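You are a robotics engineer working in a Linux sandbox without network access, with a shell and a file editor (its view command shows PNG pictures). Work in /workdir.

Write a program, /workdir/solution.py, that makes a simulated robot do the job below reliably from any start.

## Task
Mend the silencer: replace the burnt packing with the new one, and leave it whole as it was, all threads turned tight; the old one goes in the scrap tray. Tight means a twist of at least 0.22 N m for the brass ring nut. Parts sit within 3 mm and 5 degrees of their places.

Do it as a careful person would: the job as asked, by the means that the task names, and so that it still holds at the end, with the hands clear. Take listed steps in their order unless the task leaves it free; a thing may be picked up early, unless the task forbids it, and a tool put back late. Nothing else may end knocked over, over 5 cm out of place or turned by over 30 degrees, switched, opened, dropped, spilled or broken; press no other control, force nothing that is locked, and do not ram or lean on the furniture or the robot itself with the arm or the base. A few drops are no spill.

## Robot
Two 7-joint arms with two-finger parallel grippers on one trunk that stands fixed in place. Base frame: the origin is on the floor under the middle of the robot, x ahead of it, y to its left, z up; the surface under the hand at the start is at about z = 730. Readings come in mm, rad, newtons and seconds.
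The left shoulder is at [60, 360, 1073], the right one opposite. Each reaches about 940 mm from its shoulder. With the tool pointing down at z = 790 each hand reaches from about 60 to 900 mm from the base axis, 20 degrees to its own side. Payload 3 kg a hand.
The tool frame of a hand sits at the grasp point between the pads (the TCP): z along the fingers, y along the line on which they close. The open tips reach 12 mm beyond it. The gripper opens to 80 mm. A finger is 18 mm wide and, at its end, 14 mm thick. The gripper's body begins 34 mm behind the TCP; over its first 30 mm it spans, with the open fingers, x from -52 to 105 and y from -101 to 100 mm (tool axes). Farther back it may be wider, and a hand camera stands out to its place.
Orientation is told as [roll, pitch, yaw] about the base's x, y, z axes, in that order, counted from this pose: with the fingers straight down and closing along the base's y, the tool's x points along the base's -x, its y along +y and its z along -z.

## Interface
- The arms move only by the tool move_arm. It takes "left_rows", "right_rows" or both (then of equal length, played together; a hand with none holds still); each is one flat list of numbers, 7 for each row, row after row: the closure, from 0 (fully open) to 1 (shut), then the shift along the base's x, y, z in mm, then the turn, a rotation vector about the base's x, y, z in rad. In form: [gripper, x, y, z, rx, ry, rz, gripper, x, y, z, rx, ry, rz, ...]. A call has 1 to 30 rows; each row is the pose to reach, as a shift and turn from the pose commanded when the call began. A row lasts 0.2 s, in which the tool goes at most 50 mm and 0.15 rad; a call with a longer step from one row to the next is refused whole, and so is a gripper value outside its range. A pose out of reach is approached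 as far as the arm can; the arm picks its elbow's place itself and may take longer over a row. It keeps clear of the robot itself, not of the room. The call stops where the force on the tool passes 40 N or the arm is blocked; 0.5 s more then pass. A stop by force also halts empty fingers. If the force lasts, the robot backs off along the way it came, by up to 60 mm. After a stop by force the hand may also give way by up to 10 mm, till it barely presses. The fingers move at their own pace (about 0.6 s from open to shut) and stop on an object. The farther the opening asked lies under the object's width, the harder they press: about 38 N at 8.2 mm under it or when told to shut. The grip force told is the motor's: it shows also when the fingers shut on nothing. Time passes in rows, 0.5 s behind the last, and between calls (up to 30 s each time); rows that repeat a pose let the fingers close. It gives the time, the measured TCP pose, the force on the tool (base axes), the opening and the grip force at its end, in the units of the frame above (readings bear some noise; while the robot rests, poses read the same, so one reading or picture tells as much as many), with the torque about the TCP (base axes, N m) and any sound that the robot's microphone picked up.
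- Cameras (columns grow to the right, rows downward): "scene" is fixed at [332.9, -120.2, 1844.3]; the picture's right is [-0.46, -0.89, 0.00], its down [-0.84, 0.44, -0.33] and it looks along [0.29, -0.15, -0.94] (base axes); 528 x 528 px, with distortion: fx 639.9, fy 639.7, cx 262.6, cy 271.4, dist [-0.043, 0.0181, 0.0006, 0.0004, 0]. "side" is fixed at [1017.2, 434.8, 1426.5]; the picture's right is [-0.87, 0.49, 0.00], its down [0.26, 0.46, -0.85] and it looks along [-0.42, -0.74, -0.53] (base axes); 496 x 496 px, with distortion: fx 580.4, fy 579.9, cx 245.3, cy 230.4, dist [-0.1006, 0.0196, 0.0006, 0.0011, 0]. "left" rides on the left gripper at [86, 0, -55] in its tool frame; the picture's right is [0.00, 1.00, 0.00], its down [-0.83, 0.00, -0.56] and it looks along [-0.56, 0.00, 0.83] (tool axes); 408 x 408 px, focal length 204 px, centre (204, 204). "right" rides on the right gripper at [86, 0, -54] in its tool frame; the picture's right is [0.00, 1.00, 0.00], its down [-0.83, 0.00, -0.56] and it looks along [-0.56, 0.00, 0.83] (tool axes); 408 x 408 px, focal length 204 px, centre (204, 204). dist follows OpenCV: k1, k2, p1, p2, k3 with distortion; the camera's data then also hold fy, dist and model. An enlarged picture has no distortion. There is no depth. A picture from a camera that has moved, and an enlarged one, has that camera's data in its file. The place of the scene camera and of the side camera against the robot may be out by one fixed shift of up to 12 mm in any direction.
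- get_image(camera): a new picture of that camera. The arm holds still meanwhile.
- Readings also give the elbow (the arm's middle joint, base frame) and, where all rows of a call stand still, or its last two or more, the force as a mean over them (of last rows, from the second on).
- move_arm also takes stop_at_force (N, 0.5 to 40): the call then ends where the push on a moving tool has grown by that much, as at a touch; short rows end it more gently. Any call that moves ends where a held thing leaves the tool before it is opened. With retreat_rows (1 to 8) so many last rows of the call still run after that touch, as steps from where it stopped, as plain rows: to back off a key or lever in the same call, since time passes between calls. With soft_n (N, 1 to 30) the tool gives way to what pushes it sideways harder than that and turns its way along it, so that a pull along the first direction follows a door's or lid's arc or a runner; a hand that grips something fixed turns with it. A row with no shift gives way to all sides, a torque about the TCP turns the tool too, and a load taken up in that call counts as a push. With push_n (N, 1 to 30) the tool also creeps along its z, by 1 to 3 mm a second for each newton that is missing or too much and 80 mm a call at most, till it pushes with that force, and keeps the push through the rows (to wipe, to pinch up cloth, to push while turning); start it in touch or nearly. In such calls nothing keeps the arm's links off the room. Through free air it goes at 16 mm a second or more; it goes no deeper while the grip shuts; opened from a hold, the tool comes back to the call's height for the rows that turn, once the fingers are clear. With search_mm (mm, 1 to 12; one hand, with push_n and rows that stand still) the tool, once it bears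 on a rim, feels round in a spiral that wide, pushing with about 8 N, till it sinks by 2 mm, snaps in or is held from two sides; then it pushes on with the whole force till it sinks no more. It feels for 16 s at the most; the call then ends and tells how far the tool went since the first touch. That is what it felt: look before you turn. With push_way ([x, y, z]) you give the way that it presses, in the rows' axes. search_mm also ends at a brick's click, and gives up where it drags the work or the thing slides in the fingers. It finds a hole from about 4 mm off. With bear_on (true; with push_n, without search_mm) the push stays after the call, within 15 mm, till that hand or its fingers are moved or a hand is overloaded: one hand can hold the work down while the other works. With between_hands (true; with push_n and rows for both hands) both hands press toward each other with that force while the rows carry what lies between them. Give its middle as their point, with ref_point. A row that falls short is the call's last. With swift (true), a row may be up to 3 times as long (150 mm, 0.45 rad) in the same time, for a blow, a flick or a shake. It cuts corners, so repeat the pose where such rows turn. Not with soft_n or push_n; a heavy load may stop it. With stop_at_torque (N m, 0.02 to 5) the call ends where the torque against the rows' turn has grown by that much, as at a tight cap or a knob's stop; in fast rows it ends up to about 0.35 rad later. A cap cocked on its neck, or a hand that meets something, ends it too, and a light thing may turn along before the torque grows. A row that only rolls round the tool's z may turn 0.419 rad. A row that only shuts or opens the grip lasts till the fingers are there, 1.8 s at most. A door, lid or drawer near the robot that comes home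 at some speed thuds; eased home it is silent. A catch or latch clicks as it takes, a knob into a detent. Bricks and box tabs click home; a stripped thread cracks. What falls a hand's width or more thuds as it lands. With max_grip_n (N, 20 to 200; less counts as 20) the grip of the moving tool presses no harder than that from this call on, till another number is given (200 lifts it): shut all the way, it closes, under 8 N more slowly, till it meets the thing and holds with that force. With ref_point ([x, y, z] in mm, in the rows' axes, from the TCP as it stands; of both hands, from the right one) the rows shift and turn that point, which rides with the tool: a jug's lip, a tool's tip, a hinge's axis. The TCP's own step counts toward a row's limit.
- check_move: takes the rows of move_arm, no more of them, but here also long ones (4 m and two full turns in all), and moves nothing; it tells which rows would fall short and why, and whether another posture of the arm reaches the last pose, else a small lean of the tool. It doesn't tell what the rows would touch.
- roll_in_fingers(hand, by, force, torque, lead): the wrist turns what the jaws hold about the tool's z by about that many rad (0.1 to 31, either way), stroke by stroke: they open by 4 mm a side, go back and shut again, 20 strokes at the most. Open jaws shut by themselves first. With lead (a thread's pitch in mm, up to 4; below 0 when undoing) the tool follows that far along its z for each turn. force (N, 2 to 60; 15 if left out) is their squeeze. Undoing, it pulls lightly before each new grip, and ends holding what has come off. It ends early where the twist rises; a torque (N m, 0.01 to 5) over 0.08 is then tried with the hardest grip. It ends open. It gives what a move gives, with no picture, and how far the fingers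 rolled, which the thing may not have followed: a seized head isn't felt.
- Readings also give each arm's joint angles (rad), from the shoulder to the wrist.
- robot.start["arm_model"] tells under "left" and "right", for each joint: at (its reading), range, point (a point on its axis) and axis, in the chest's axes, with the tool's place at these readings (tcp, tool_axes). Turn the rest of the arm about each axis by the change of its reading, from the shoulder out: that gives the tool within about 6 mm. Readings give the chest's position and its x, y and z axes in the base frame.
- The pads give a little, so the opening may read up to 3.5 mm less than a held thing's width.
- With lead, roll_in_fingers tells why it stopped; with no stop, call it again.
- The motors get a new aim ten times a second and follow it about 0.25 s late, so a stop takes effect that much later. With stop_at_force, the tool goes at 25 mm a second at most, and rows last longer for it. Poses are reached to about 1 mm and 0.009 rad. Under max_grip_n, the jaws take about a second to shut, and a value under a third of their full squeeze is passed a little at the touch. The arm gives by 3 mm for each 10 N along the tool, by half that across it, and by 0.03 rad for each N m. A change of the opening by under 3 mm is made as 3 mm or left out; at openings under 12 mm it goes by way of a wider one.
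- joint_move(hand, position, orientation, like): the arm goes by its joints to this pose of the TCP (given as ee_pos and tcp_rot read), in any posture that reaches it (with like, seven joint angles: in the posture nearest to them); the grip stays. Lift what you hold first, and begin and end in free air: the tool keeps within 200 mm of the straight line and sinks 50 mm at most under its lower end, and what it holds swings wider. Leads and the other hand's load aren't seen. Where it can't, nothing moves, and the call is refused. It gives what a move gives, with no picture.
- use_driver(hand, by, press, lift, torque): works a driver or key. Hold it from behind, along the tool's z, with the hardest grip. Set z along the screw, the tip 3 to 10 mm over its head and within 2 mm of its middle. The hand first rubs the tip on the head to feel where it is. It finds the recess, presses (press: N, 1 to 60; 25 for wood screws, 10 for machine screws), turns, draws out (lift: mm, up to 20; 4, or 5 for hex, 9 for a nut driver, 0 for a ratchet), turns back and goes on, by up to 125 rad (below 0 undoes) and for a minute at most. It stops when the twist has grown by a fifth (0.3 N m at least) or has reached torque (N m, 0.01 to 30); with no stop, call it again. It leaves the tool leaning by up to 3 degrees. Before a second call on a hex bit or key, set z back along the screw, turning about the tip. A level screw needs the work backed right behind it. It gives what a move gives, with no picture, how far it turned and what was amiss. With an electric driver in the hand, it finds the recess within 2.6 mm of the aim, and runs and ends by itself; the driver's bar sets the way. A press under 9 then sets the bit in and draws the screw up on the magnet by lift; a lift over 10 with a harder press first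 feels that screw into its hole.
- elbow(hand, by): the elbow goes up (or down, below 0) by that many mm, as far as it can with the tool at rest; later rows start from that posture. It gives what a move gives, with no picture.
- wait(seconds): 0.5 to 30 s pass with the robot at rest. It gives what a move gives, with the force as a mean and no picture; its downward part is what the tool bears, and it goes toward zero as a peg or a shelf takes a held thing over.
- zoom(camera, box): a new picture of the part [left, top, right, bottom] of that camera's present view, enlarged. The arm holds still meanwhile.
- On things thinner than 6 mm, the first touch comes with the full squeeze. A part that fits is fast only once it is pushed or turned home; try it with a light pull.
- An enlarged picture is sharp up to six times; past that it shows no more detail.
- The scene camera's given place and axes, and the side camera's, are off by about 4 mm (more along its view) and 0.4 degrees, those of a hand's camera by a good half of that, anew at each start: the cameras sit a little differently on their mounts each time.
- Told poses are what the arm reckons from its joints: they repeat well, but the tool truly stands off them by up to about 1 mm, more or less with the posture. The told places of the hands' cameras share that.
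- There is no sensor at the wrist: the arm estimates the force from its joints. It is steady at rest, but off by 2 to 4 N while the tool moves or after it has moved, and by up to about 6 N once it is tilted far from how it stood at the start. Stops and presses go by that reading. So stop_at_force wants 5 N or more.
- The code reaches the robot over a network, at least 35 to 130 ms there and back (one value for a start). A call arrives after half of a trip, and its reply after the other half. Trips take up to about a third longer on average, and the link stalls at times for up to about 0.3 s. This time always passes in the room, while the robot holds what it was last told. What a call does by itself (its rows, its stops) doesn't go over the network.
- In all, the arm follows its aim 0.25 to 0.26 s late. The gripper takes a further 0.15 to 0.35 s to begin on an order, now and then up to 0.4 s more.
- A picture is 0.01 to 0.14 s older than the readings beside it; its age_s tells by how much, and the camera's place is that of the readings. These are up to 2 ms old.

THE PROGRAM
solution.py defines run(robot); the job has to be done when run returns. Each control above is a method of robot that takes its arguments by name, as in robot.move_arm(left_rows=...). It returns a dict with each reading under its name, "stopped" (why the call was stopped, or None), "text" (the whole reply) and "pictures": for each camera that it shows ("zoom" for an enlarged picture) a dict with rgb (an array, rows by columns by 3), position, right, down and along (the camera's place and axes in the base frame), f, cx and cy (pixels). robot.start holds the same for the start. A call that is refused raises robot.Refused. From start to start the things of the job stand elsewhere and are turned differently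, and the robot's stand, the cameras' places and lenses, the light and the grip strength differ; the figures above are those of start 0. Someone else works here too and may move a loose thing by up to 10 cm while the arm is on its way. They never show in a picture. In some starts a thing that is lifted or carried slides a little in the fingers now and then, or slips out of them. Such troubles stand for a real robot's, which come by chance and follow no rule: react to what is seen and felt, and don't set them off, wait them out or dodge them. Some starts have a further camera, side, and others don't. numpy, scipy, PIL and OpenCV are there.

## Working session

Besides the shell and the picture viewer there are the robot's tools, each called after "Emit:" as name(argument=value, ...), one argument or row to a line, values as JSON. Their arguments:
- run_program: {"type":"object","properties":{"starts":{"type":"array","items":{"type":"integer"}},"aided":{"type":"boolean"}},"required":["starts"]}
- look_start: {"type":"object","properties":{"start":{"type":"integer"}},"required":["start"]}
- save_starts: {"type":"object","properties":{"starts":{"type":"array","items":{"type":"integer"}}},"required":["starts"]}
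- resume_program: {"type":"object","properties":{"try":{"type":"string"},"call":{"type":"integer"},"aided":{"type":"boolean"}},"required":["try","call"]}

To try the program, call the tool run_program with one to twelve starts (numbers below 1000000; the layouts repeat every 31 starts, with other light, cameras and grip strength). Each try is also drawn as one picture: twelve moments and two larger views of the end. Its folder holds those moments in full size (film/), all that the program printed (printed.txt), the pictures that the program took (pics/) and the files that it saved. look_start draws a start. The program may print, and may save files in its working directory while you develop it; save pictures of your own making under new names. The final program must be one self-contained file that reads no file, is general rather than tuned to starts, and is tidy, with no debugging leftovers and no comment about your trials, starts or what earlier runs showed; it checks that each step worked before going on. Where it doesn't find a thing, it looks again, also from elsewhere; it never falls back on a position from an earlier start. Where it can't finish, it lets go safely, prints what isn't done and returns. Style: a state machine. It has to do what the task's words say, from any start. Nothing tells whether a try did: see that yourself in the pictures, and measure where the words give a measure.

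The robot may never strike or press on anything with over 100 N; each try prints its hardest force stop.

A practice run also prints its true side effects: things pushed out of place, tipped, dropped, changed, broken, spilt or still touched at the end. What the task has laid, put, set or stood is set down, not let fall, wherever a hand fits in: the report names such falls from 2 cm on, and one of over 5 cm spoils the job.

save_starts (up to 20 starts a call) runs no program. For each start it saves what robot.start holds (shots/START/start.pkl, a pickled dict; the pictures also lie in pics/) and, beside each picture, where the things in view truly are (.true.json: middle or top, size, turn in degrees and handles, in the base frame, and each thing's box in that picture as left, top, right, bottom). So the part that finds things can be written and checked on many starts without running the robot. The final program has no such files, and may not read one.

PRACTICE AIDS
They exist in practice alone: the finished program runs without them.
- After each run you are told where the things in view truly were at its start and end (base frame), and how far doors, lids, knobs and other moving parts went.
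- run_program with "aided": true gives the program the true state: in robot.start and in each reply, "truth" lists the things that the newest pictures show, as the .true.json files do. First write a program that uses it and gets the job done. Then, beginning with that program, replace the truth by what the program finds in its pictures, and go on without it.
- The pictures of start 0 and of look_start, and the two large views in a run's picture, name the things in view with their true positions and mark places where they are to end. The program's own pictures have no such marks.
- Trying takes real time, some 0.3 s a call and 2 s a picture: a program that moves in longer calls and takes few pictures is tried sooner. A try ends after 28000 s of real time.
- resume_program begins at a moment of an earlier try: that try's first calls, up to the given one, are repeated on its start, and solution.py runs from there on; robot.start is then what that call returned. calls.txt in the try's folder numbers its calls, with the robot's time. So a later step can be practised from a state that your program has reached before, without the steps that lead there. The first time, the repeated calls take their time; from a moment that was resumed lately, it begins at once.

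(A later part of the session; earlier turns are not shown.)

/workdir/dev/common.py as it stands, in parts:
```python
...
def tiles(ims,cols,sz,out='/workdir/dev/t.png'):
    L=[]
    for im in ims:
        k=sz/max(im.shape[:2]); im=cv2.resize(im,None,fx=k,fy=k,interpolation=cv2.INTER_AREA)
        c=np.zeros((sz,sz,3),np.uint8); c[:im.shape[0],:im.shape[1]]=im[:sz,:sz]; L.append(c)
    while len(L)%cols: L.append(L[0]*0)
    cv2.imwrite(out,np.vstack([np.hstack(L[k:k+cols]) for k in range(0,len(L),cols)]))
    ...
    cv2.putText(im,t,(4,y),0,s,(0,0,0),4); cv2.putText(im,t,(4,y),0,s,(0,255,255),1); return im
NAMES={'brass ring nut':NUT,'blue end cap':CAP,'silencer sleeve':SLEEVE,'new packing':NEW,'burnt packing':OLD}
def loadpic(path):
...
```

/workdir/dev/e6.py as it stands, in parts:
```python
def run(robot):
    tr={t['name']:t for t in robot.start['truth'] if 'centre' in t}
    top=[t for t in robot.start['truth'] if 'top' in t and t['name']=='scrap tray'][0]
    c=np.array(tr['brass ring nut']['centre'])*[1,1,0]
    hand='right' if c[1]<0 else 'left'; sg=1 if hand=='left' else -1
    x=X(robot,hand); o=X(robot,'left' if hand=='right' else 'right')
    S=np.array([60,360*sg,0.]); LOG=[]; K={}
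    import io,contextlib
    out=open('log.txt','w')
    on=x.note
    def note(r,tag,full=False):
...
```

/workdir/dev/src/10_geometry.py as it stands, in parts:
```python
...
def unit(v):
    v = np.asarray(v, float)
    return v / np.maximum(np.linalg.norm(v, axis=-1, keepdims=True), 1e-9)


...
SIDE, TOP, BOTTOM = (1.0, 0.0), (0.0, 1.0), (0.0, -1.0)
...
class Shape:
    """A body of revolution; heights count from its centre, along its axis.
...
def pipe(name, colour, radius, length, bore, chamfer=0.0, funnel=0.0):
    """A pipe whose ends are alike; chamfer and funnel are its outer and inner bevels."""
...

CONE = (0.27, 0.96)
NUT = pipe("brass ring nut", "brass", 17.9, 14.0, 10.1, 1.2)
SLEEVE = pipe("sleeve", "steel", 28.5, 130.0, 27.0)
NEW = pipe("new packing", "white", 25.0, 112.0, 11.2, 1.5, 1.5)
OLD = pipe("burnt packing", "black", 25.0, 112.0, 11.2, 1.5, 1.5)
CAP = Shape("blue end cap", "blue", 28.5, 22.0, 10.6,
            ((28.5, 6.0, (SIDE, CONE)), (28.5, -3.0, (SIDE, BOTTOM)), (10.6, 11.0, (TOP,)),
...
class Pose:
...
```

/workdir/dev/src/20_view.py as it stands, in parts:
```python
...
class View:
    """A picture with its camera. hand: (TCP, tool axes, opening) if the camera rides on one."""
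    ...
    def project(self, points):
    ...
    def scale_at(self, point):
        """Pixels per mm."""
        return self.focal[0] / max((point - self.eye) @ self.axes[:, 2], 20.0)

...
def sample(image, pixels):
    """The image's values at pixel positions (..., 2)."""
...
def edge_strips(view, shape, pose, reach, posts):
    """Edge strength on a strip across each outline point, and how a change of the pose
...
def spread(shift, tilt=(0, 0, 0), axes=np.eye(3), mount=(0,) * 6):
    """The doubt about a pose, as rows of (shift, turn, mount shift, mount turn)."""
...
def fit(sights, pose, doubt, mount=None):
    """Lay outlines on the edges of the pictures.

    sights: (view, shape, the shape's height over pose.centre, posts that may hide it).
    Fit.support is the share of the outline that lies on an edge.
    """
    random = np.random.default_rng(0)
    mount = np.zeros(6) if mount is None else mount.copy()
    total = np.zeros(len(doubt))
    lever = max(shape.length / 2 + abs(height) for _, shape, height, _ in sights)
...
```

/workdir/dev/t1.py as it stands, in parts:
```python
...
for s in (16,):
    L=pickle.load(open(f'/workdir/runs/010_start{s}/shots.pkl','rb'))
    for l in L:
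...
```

View /workdir/dev/t.png

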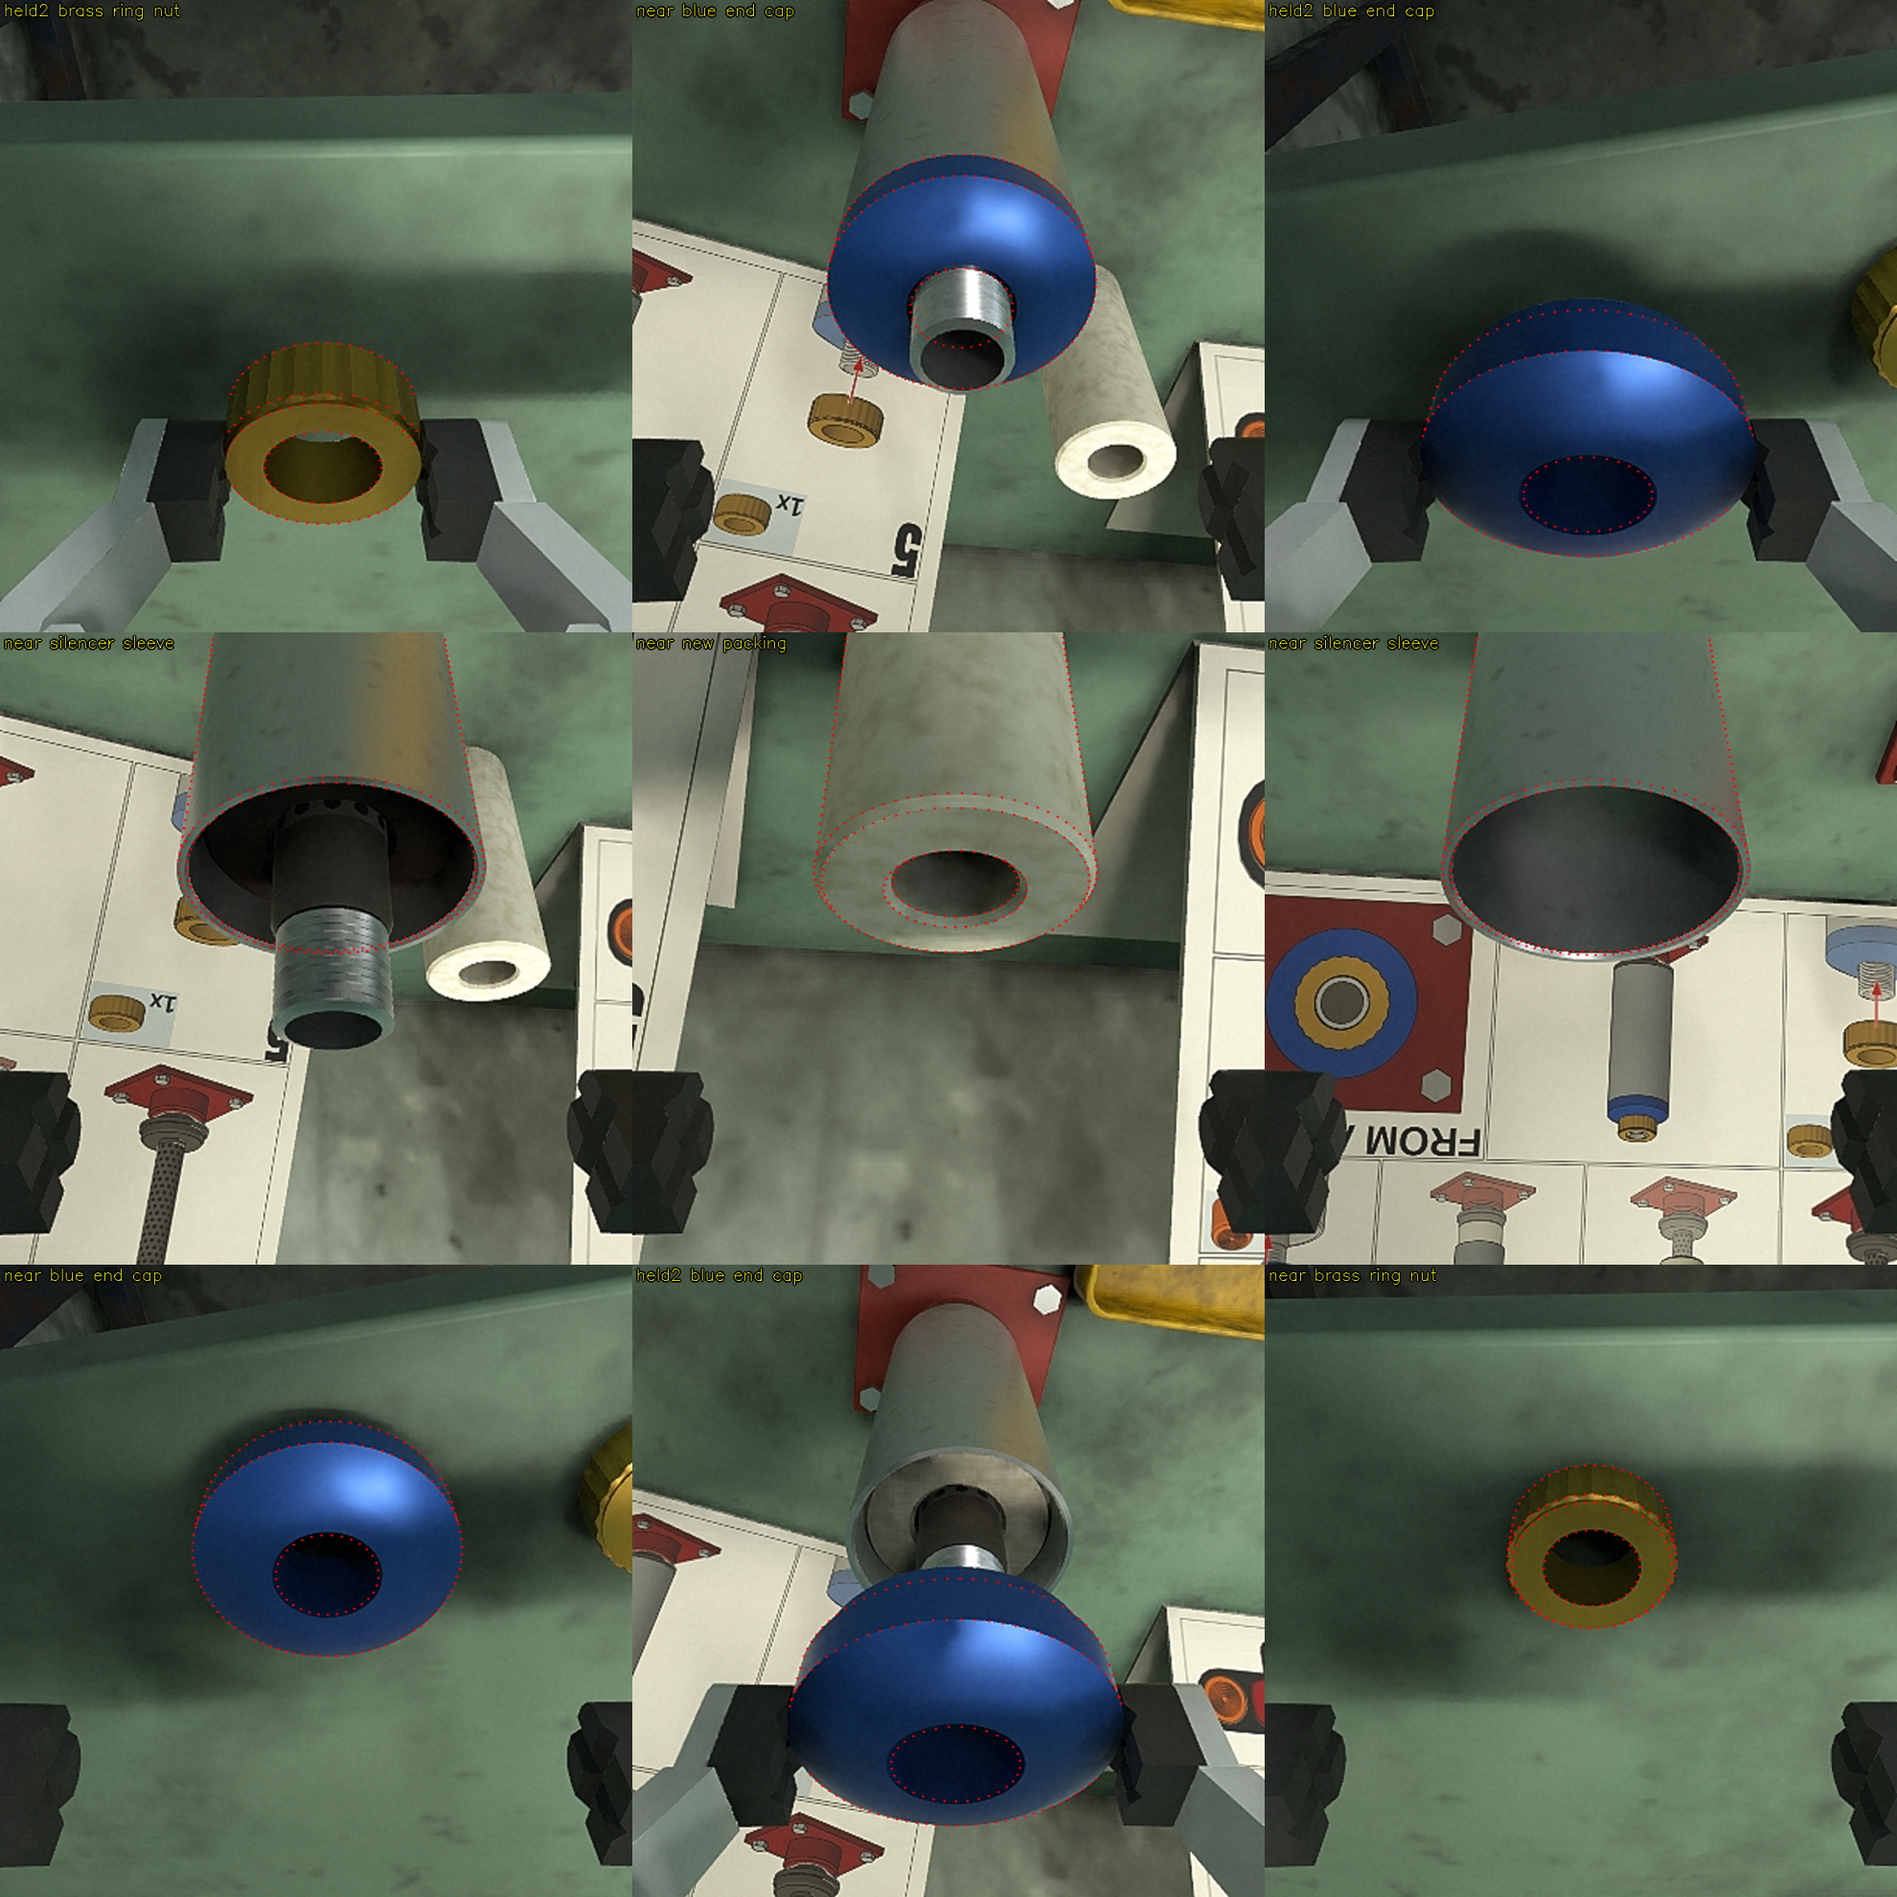

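```bash
cd /workdir/dev; cat > t3.py <<'E'
from common import *
D={}
for s in (1,2,9,16,17,27):
    L=pickle.load(open(f'/workdir/runs/010_start{s}/shots.pkl','rb'))
    for l in L:
        if not l['tag'].startswith(('near','held2','above')): continue
        name=l['tag'].split(' ',1)[1]
        t=[t for t in l['truth'] if t['name']==name]
        if not t or t[0]['tilt']>1: continue
        D.setdefault(name,[]).append((s,View(l['pic'],(l['p'],l['R'],l['w'])),np.array(t[0]['centre'],float),l))
def test(name,sh,tags=('near','held2')):
    R=[]
    for s,v,c,l in D[name]:
        if not l['tag'].startswith(tags): continue
        f=fit([(v,sh,0,())],Pose(c),spread((2,2,2),(0.02,0.02,0)))
        st,_,_=edge_strips(v,sh,f.pose,1.5,())
        R.append([*(l['R'].T@(f.pose.centre-c)),*(l['R'].T@np.cross(UP,f.pose.axis)*57.3)[:2],f.support,st[:,STRIP].mean()])
    R=np.array(R); return R.mean(0).round(3),R[:,3:5].std(0).round(2),len(R)
if __name__=='__main__':
    for n in NAMES: print(n,test(n,NAMES[n]))
    for b,ch,fu in((26.5,0,0),(26.7,0,0),(27,0,0),(27.3,0,0),(26.5,0,0.5),(26.5,0,1),(27,0.4,0),(26.5,0.4,0.4)):
        print(b,ch,fu,test('silencer sleeve',pipe('s','s',28.5,130,b,ch,fu),('near',)))
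    for r in(25.5,26,26.5,27):
      for h in (-11,-10):
        sh=Shape("c","blue",28.5,22,10.6,((28.5,6.0,(SIDE,CONE)),(28.5,-3.0,(SIDE,BOTTOM)),(10.6,11.0,(TOP,)),(r,h,((0.96,-0.27),BOTTOM))),((28.5,-3,6),))
        print(r,h,test('blue end cap',sh,('held2',)))
E
python3 t3.py
```

```text
brass ring nut (array([-0.057, -0.864,  0.796,  0.118, -0.173,  0.933,  0.806]), array([0.35, 0.29]), 10)
blue end cap (array([-0.336, -0.596,  0.672, -0.068,  0.055,  0.808,  0.742]), array([0.24, 0.31]), 16)
silencer sleeve (array([ 0.227, -0.444,  1.079, -0.008,  0.662,  0.84 ,  0.73 ]), array([0.21, 0.65]), 15)
new packing (array([ 0.655, -0.406, -0.092, -0.005, -0.035,  0.895,  0.739]), array([0.15, 0.31]), 8)
burnt packing (array([ 0.325, -0.622,  0.942, -0.008, -0.054,  0.806,  0.675]), array([0.16, 0.18]), 8)
26.5 0 0 (array([ 1.081, -0.433,  1.57 ,  0.003,  0.808,  0.795,  0.685]), array([0.05, 0.18]), 8)
26.7 0 0 (array([ 0.73 , -0.414,  1.185, -0.005,  0.521,  0.824,  0.69 ]), array([0.04, 0.72]), 8)
27 0 0 (array([ 0.561, -0.435,  1.055, -0.002,  0.512,  0.826,  0.697]), array([0.05, 0.75]), 8)
27.3 0 0 (array([ 0.525, -0.455,  1.234,  0.062,  0.741,  0.811,  0.691]), array([0.17, 0.76]), 8)
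26.5 0 0.5 (array([ 1.016, -0.416,  1.11 , -0.01 ,  0.889,  0.786,  0.704]), array([0.05, 0.36]), 8)
26.5 0 1 (array([ 0.469, -0.451,  0.831,  0.021,  0.649,  0.792,  0.695]), array([0.07, 0.13]), 8)
27 0.4 0 (array([ 0.35 , -0.521,  0.909,  0.2  ,  0.475,  0.76 ,  0.663]), array([0.38, 1.03]), 8)
26.5 0.4 0.4 (array([ 0.813, -0.409,  1.055, -0.015,  0.637,  0.735,  0.667]), array([0.05, 0.82]), 8)
25.5 -11 (array([-0.626, -0.622,  0.918, -0.288,  0.089,  0.658,  0.676]), array([0.3, 0.3]), 8)
25.5 -10 (array([-0.412, -0.703,  0.793, -0.184,  0.174,  0.765,  0.708]), array([0.25, 0.35]), 8)
26 -11 (array([-0.264, -0.745,  0.736, -0.159,  0.219,  0.63 ,  0.637]), array([0.24, 0.3 ]), 8)
26 -10 (array([-0.641, -0.653,  0.925, -0.239,  0.072,  0.68 ,  0.69 ]), array([0.24, 0.33]), 8)
26.5 -11 (array([-0.152, -0.799,  0.71 , -0.08 ,  0.203,  0.638,  0.634]), array([0.34, 0.29]), 8)
26.5 -10 (array([-0.414, -0.668,  0.8  , -0.229,  0.212,  0.647,  0.645]), array([0.25, 0.31]), 8)
27 -11 (array([-0.2  , -0.783,  0.734, -0.094,  0.196,  0.646,  0.634]), array([0.33, 0.29]), 8)
27 -10 (array([-0.342, -0.703,  0.779, -0.168,  0.203,  0.625,  0.632]), array([0.29, 0.29]), 8)
```

```bash
cd /workdir/dev; python3 - <<'E'
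from common import *
from t3 import D
ims=[]
for s,v,c,l in D['silencer sleeve']:
    if l['tag'].startswith('near') and len(ims)<4:
        px=v.project(c+65*UP); k=v.scale_at(c+65*UP)*34
        x0,y0=int(px[0]-k),int(px[1]-k*0.8)
        ims.append(cv2.resize(v.rgb[max(y0,0):y0+int(1.6*k),x0:x0+int(2*k),::-1],None,fx=4,fy=4,interpolation=cv2.INTER_CUBIC))
for s,v,c,l in D['blue end cap']:
    if l['tag'].startswith('held2') and len(ims)<6: ims.append(np.clip(cv2.resize(v.rgb[100:,:,::-1],None,fx=2,fy=2,interpolation=cv2.INTER_CUBIC)*1.8,0,255).astype(np.uint8))
tiles(ims,3,640)
E
```

```text
(no output)
```

View /workdir/dev/t.png

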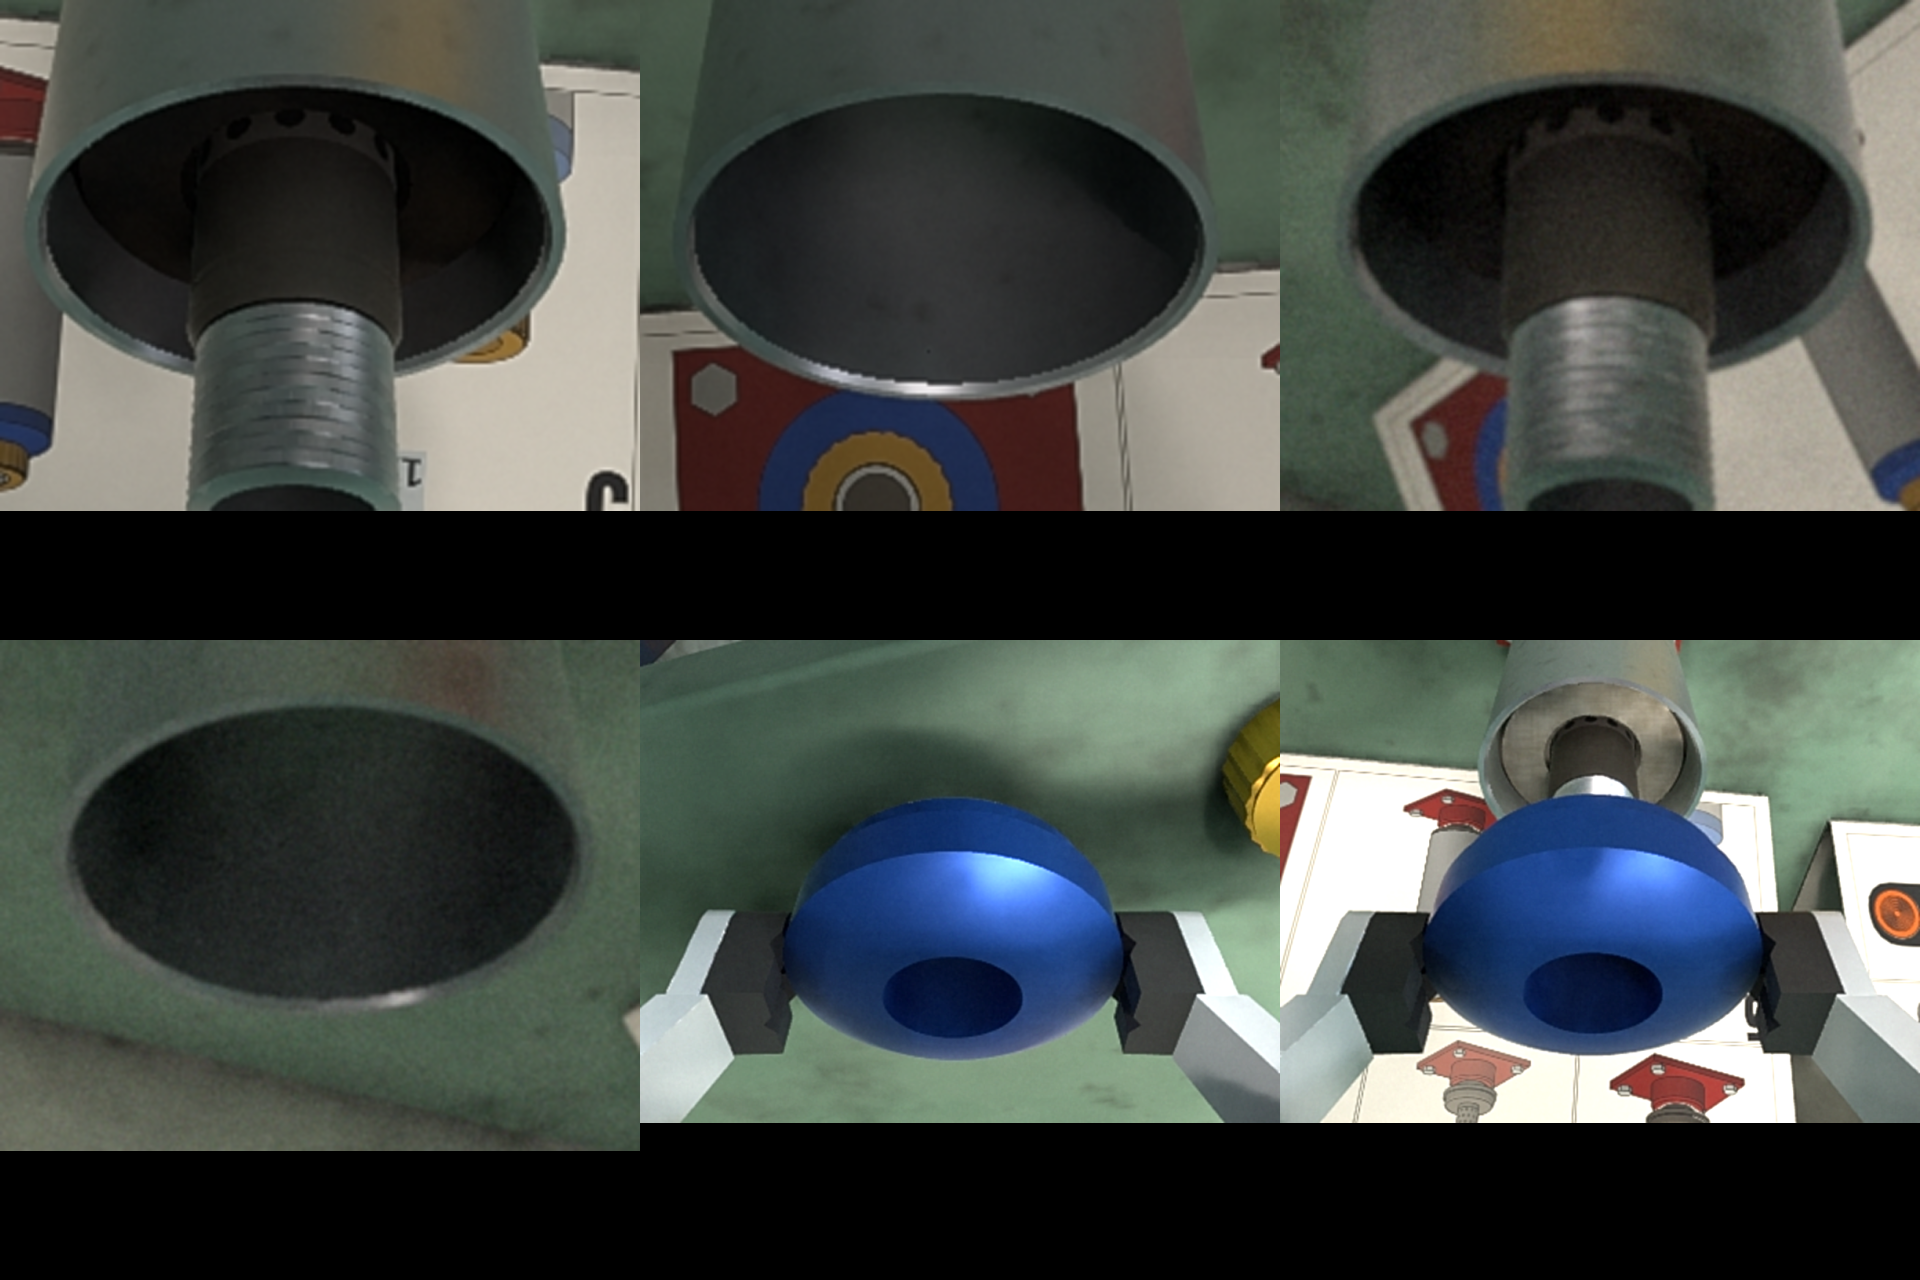

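```bash
cd /workdir/dev; python3 - <<'E'
from common import *
from t3 import D,test
for R,b,fu in((28.5,26.7,0.8),(28.5,26.5,0.8),(28.6,26.6,0.9),(28.5,26.8,1.0),(28.5,26.4,1.2)):
    print(R,b,fu,test('silencer sleeve',pipe('s','s',R,130,b,0,fu),('near',)),test('silencer sleeve',pipe('s','s',R,130,b,0,fu),('held2',)))
for r,h in((24.5,-11),(24,-11),(25,-10),(26.3,-9),(26.3,-8.5),(26,-8.5),(26.3,-8),(25.5,-9.5)):
    sh=Shape("c","blue",28.5,22,10.6,((28.5,6.0,(SIDE,CONE)),(28.5,-3.0,(SIDE,BOTTOM)),(10.6,11.0,(TOP,)),(r,h,((0.96,-0.27),BOTTOM))),((28.5,-3,6),))
    print(r,h,test('blue end cap',sh,('held2',)))
for b in (10.4,10.6,10.8,11):
  for h in(10.6,11):
    sh=Shape("c","blue",28.5,22,10.6,((28.5,6.0,(SIDE,CONE)),(28.5,-3.0,(SIDE,BOTTOM)),(b,h,(TOP,))),((28.5,-3,6),))
    print(b,h,test('blue end cap',sh,('held2',)))
E
```

```text
28.5 26.7 0.8 (array([ 0.569, -0.444,  1.078,  0.015,  0.844,  0.783,  0.689]), array([0.06, 0.14]), 8) (array([-0.258, -0.481,  1.14 , -0.041,  0.938,  0.84 ,  0.775]), array([0.27, 0.32]), 7)
28.5 26.5 0.8 (array([ 0.484, -0.437,  0.926,  0.007,  0.558,  0.828,  0.702]), array([0.06, 0.13]), 8) (array([-0.187, -0.476,  1.075, -0.038,  0.866,  0.839,  0.776]), array([0.28, 0.31]), 7)
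28.6 26.6 0.9 (array([ 0.239, -0.443,  1.241,  0.015,  0.612,  0.82 ,  0.699]), array([0.07, 0.13]), 8) (array([-0.394, -0.472,  1.185, -0.054,  0.904,  0.842,  0.777]), array([0.27, 0.3 ]), 7)
28.5 26.8 1.0 (array([ 0.746, -0.455,  0.84 ,  0.028,  1.235,  0.727,  0.699]), array([0.08, 0.16]), 8) (array([-0.297, -0.486,  1.104, -0.065,  0.957,  0.83 ,  0.775]), array([0.26, 0.32]), 7)
28.5 26.4 1.2 (array([ 0.429, -0.452,  0.56 ,  0.018,  0.605,  0.746,  0.692]), array([0.09, 0.18]), 8) (array([-0.153, -0.458,  0.889, -0.075,  0.803,  0.835,  0.775]), array([0.27, 0.27]), 7)
24.5 -11 (array([-0.29 , -0.677,  0.73 , -0.186,  0.255,  0.744,  0.708]), array([0.29, 0.33]), 8)
24 -11 (array([-0.007, -0.716,  0.625, -0.108,  0.32 ,  0.717,  0.697]), array([0.31, 0.37]), 8)
25 -10 (array([ 0.01 , -0.762,  0.601, -0.115,  0.331,  0.759,  0.71 ]), array([0.28, 0.33]), 8)
26.3 -9 (array([-0.475, -0.755,  0.856, -0.149,  0.082,  0.76 ,  0.704]), array([0.26, 0.34]), 8)
26.3 -8.5 (array([-0.199, -0.803,  0.744, -0.107,  0.156,  0.761,  0.709]), array([0.31, 0.31]), 8)
26 -8.5 (array([ 0.002, -0.804,  0.661, -0.103,  0.251,  0.751,  0.706]), array([0.3 , 0.35]), 8)
26.3 -8 (array([-0.081, -0.779,  0.708, -0.133,  0.22 ,  0.751,  0.703]), array([0.26, 0.35]), 8)
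25.5 -9.5 (array([-0.076, -0.779,  0.653, -0.104,  0.263,  0.769,  0.711]), array([0.3 , 0.32]), 8)
10.4 10.6 (array([-0.289, -0.793,  0.789, -0.195,  0.141,  0.771,  0.677]), array([0.21, 0.32]), 8)
10.4 11 (array([-0.276, -0.77 ,  0.734, -0.139,  0.274,  0.709,  0.669]), array([0.26, 0.32]), 8)
10.6 10.6 (array([-0.2  , -0.779,  0.716, -0.205,  0.211,  0.778,  0.685]), array([0.21, 0.32]), 8)
10.6 11 (array([-0.255, -0.744,  0.743, -0.129,  0.206,  0.728,  0.691]), array([0.29, 0.29]), 8)
10.8 10.6 (array([-0.072, -0.773,  0.593, -0.217,  0.299,  0.789,  0.695]), array([0.25, 0.31]), 8)
10.8 11 (array([-0.186, -0.729,  0.693, -0.159,  0.191,  0.792,  0.715]), array([0.28, 0.3 ]), 8)
11 10.6 (array([ 0.093, -0.771,  0.418, -0.231,  0.399,  0.809,  0.711]), array([0.29, 0.32]), 8)
11 11 (array([-0.093, -0.727,  0.613, -0.193,  0.236,  0.887,  0.733]), array([0.25, 0.29]), 8)
```

```bash
cd /workdir/dev; python3 - <<'E'
s=open('src/10_geometry.py').read()
s=s.replace('130.0, 27.0)','130.0, 26.5, 0.0, 0.8)')
a=s.index('CAP = Shape(');b=s.index('TIP = ')
s=s[:a]+'''CAP = Shape("blue end cap", "blue", 28.5, 22.0, 11.0,
            ((28.5, 6.0, (SIDE, CONE)), (28.5, -3.0, (SIDE, BOTTOM)), (11.0, 11.0, (TOP,)),
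             (25.8, -9.3, (UNDER_BAND, BOTTOM)), (11.0, -11.0, (BOTTOM,))),
            ((28.5, -3.0, 6.0),))
'''+s[b:]
s=s.replace('CONE = (0.27, 0.96)','CONE, UNDER_BAND = (0.27, 0.96), (0.96, -0.27)')
open('src/10_geometry.py','w').write(s)
E
cat > t4.py <<'E'
from common import *
def bench_tone(v):
    t=cv2.GaussianBlur(v.tones,(0,0),2)[::3,::3].reshape(-1,3)
    green=-(t[:,1]+t[:,2])
    return np.median(t[(green>np.percentile(green,85))],0)
def skin(sh,pose,eye):
    e1=unit(eye-pose.centre-np.dot(eye-pose.centre,pose.axis)*pose.axis); e2=np.cross(pose.axis,e1)
    lo,hi=sh.walls[0][1:]
    P=[pose.centre+sh.radius*(math.cos(a)*e1+math.sin(a)*e2)+h*pose.axis for a in np.linspace(-1,1,7) for h in np.linspace(lo,hi,7)[1:-1]]
    Q=[pose.centre+(sh.radius+sh.bore)/2*(math.cos(a)*e1+math.sin(a)*e2)+sh.length/2*pose.axis for a in np.linspace(-2,2,12)]
    return np.array(P),np.array(Q)
if __name__=='__main__':
  import matplotlib; matplotlib.use('Agg'); import matplotlib.pyplot as plt
  fig,ax=plt.subplots(2,2,figsize=(18,16))
  col={'brass ring nut':'orange','blue end cap':'b','silencer sleeve':'gray','new packing':'m','burnt packing':'k'}
  for s in (1,2,9,16,17,27):
    L=pickle.load(open(f'/workdir/runs/010_start{s}/shots.pkl','rb'))
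    b=bench_tone(View(L[0]['pic']))
    print(s,b.round(2),[bench_tone(View(l['pic'])).round(2).tolist() for l in L if l['tag']=='left'][:4])
    for l in L:
        if not l['tag'].startswith(('near','above')): continue
        name=l['tag'].split(' ',1)[1]; t=[t for t in l['truth'] if t['name']==name]
        if not t or t[0]['tilt']>1: continue
        v=View(l['pic'])
        for k,P in enumerate(skin(NAMES[name],Pose(np.array(t[0]['centre'])),v.eye)):
            if k and name=='silencer sleeve': continue
            T=sample(cv2.GaussianBlur(v.tones,(0,0),1),v.project(P))-b
            ax[0,0].plot(T[:,1],T[:,2],'.+'[k],color=col[name],ms=3); ax[0,1].plot(T[:,1],T[:,0],'.+'[k],color=col[name],ms=3)
  for s in range(40):
    d=pickle.load(open(f'/workdir/shots/{s}/start.pkl','rb')); v=View(d['pictures']['scene']); b=bench_tone(v)
    tr=json.load(open(glob.glob(f'/workdir/shots/{s}/pics/*scene*.true.json')[0]))
    sm=cv2.GaussianBlur(v.tones,(0,0),1)
    for t in tr:
        if 'centre' not in t or 'box' not in t: continue
        x0,y0,x1,y1=t['box']; 
        if t['name'] in('new packing','scrap tray'):
            T=sm[(3*y0+y1)//4:(y0+3*y1)//4:3,(3*x0+x1)//4:(x0+3*x1)//4:3].reshape(-1,3)[::3]-b
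            c={'new packing':'m','scrap tray':'y'}[t['name']]
            ax[1,0].plot(T[:,1],T[:,2],'.',color=c,ms=3); ax[1,1].plot(T[:,1],T[:,0],'.',color=c,ms=3)
    T=sm[::14,::14].reshape(-1,3)-b
    ax[1,0].plot(T[:,1],T[:,2],',',color='k'); ax[1,1].plot(T[:,1],T[:,0],',',color='k')
  for a in ax.flat: a.grid()
  plt.tight_layout(); plt.savefig('t.png',dpi=90)
E
python3 t4.py
```

```text
Traceback (most recent call last):
  File "/workdir/dev/t4.py", line 13, in <module>
    import matplotlib; matplotlib.use('Agg'); import matplotlib.pyplot as plt
    ^^^^^^^^^^^^^^^^^
ModuleNotFoundError: No module named 'matplotlib'
```

View /workdir/dev/t.png

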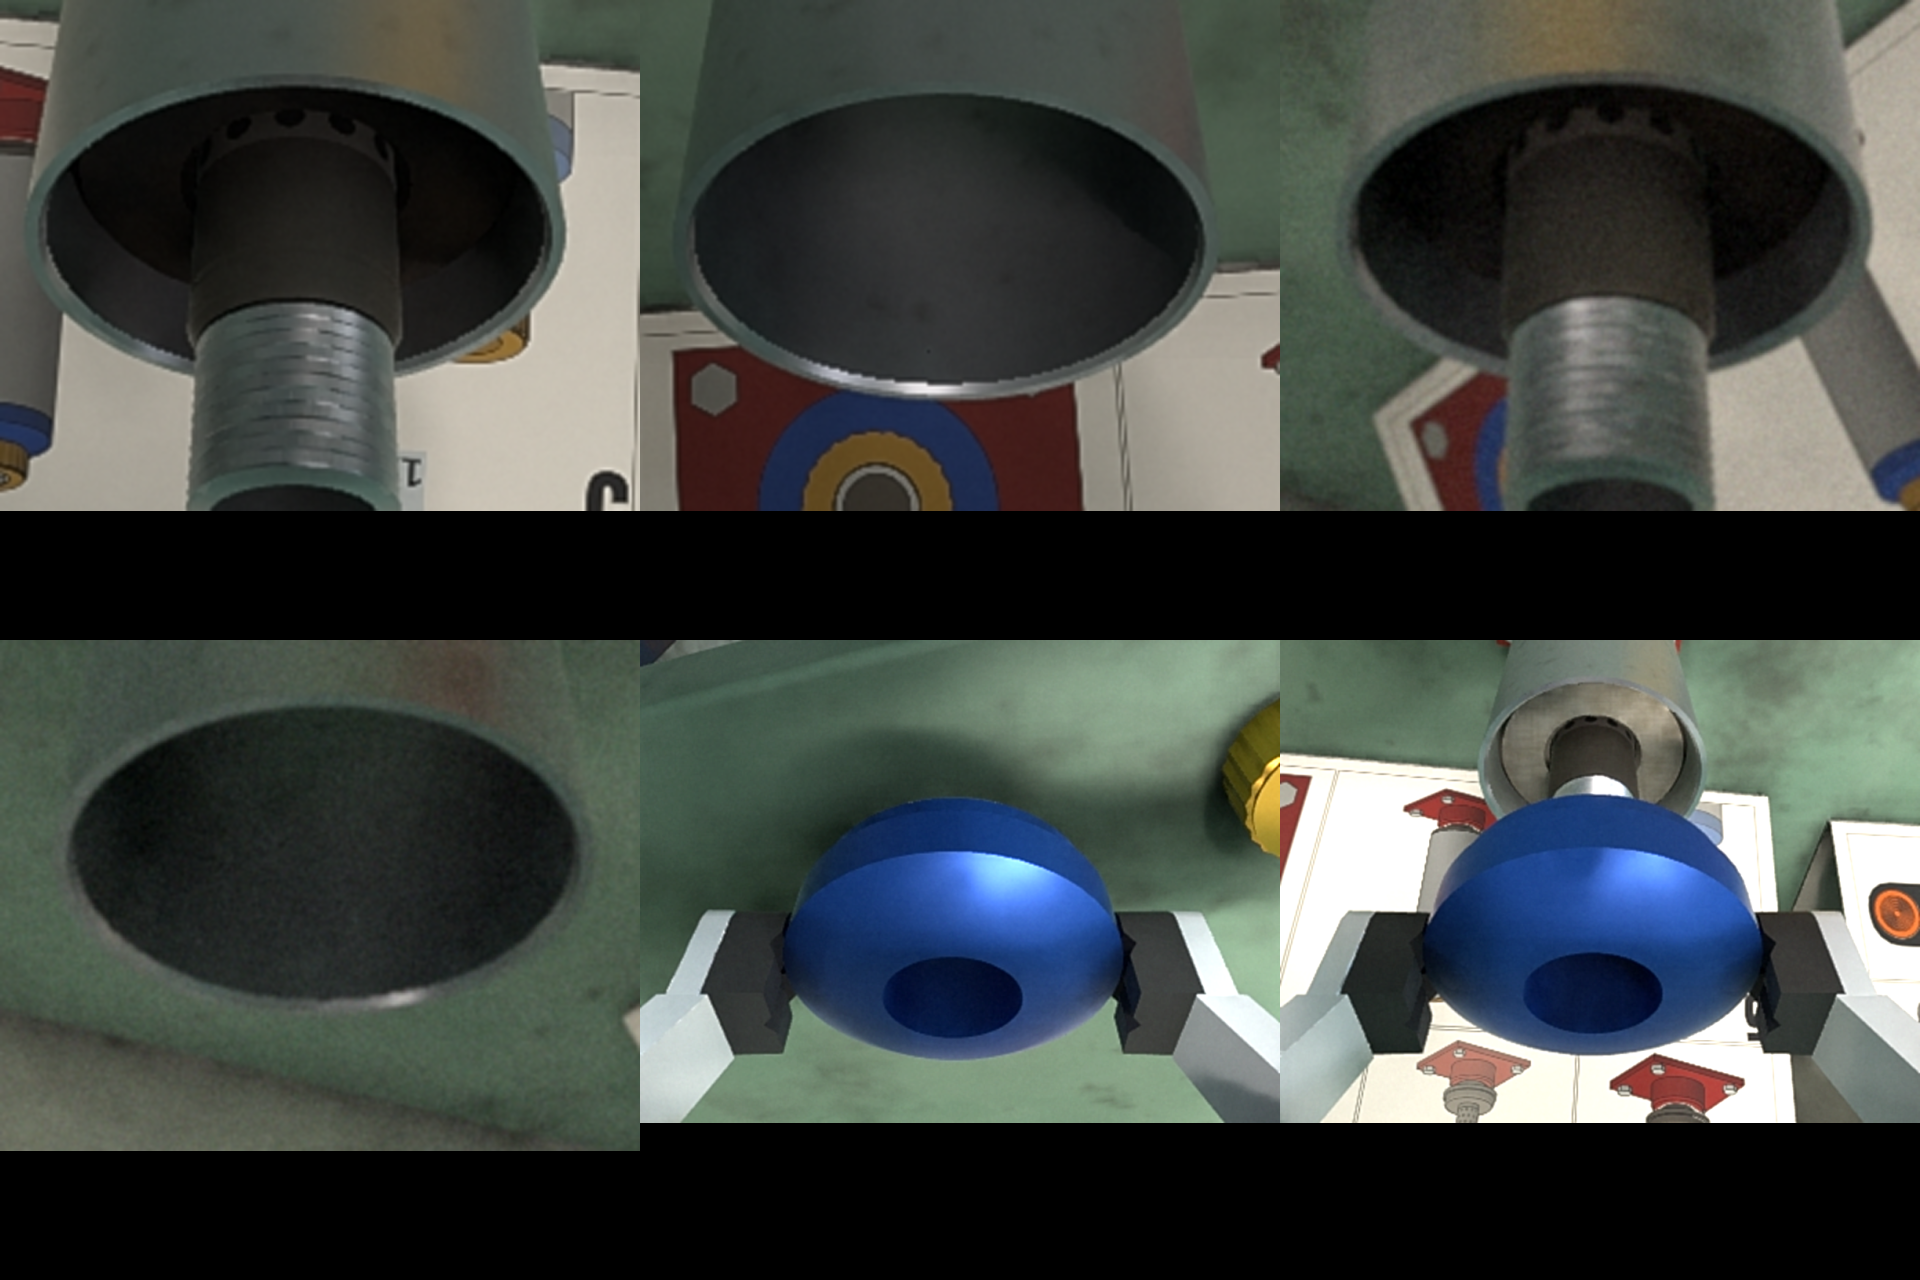

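```bash
cd /workdir/dev; cat >> common.py <<'E'
class Plot:
    C={'orange':(0,140,255),'b':(255,0,0),'gray':(130,130,130),'m':(255,0,255),'k':(0,0,0),'y':(0,200,200),'g':(0,160,0),'r':(0,0,255)}
    def __init__(s,xr,yr,n=800,g=0.2):
        s.xr,s.yr,s.n=xr,yr,n; s.im=np.full((n,n,3),255,np.uint8)
        for x in np.arange(-4,4,g):
            u,v=s.px(x,x); cv2.line(s.im,(u,0),(u,n),(220,)*3); cv2.line(s.im,(0,v),(n,v),(220,)*3)
            cv2.putText(s.im,'%.1f'%x,(u,n-4),0,.4,(0,0,0)); cv2.putText(s.im,'%.1f'%x,(2,v),0,.4,(0,0,0))
    def px(s,x,y): return int((x-s.xr[0])/(s.xr[1]-s.xr[0])*s.n),int((s.yr[1]-y)/(s.yr[1]-s.yr[0])*s.n)
    def plot(s,X,Y,m='.',color='k',ms=1):
        for x,y in zip(X,Y): cv2.circle(s.im,s.px(x,y),0 if m==',' else 1 if m=='.' else 2,s.C[color],1)
E
python3 - <<'E'
s=open('/workdir/dev/t4.py').read()
s=s.replace("  import matplotlib; matplotlib.use('Agg'); import matplotlib.pyplot as plt\n  fig,ax=plt.subplots(2,2,figsize=(18,16))\n","  ax=np.array([[Plot((-.8,1.2),(-1.4,1.4)),Plot((-.8,1.2),(-1.6,1.2))] for _ in range(2)])\n")
s=s.replace("  for a in ax.flat: a.grid()\n  plt.tight_layout(); plt.savefig('t.png',dpi=90)","  tiles([a.im for a in ax.flat],2,800)")
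open('/workdir/dev/t4.py','w').write(s)
E
python3 t4.py
```

```text
1 [ 4.34 -0.16 -0.15] [[4.139999866485596, -0.17000000178813934, -0.14000000059604645], [4.25, -0.17000000178813934, -0.15000000596046448], [4.21999979019165, -0.17000000178813934, -0.15000000596046448], [4.460000038146973, -0.15000000596046448, -0.15000000596046448]]
2 [ 4.48 -0.14 -0.15] [[4.150000095367432, -0.1599999964237213, -0.15000000596046448], [4.340000152587891, -0.1599999964237213, -0.15000000596046448], [4.360000133514404, -0.15000000596046448, -0.15000000596046448], [4.460000038146973, 0.0, -0.30000001192092896]]
9 [ 4.33 -0.13 -0.17] []
16 [ 4.6  -0.17 -0.19] [[4.269999980926514, -0.18000000715255737, -0.1899999976158142], [4.309999942779541, -0.1899999976158142, -0.1899999976158142], [4.5, -0.18000000715255737, -0.1899999976158142], [4.630000114440918, -0.17000000178813934, -0.20000000298023224]]
17 [ 4.36 -0.13 -0.19] [[4.230000019073486, -0.15000000596046448, -0.1899999976158142], [4.309999942779541, -0.15000000596046448, -0.1899999976158142], [4.420000076293945, -0.15000000596046448, -0.1899999976158142], [4.690000057220459, -0.12999999523162842, -0.20000000298023224]]
27 [ 4.36 -0.16 -0.18] [[4.170000076293945, -0.17000000178813934, -0.18000000715255737]]
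```

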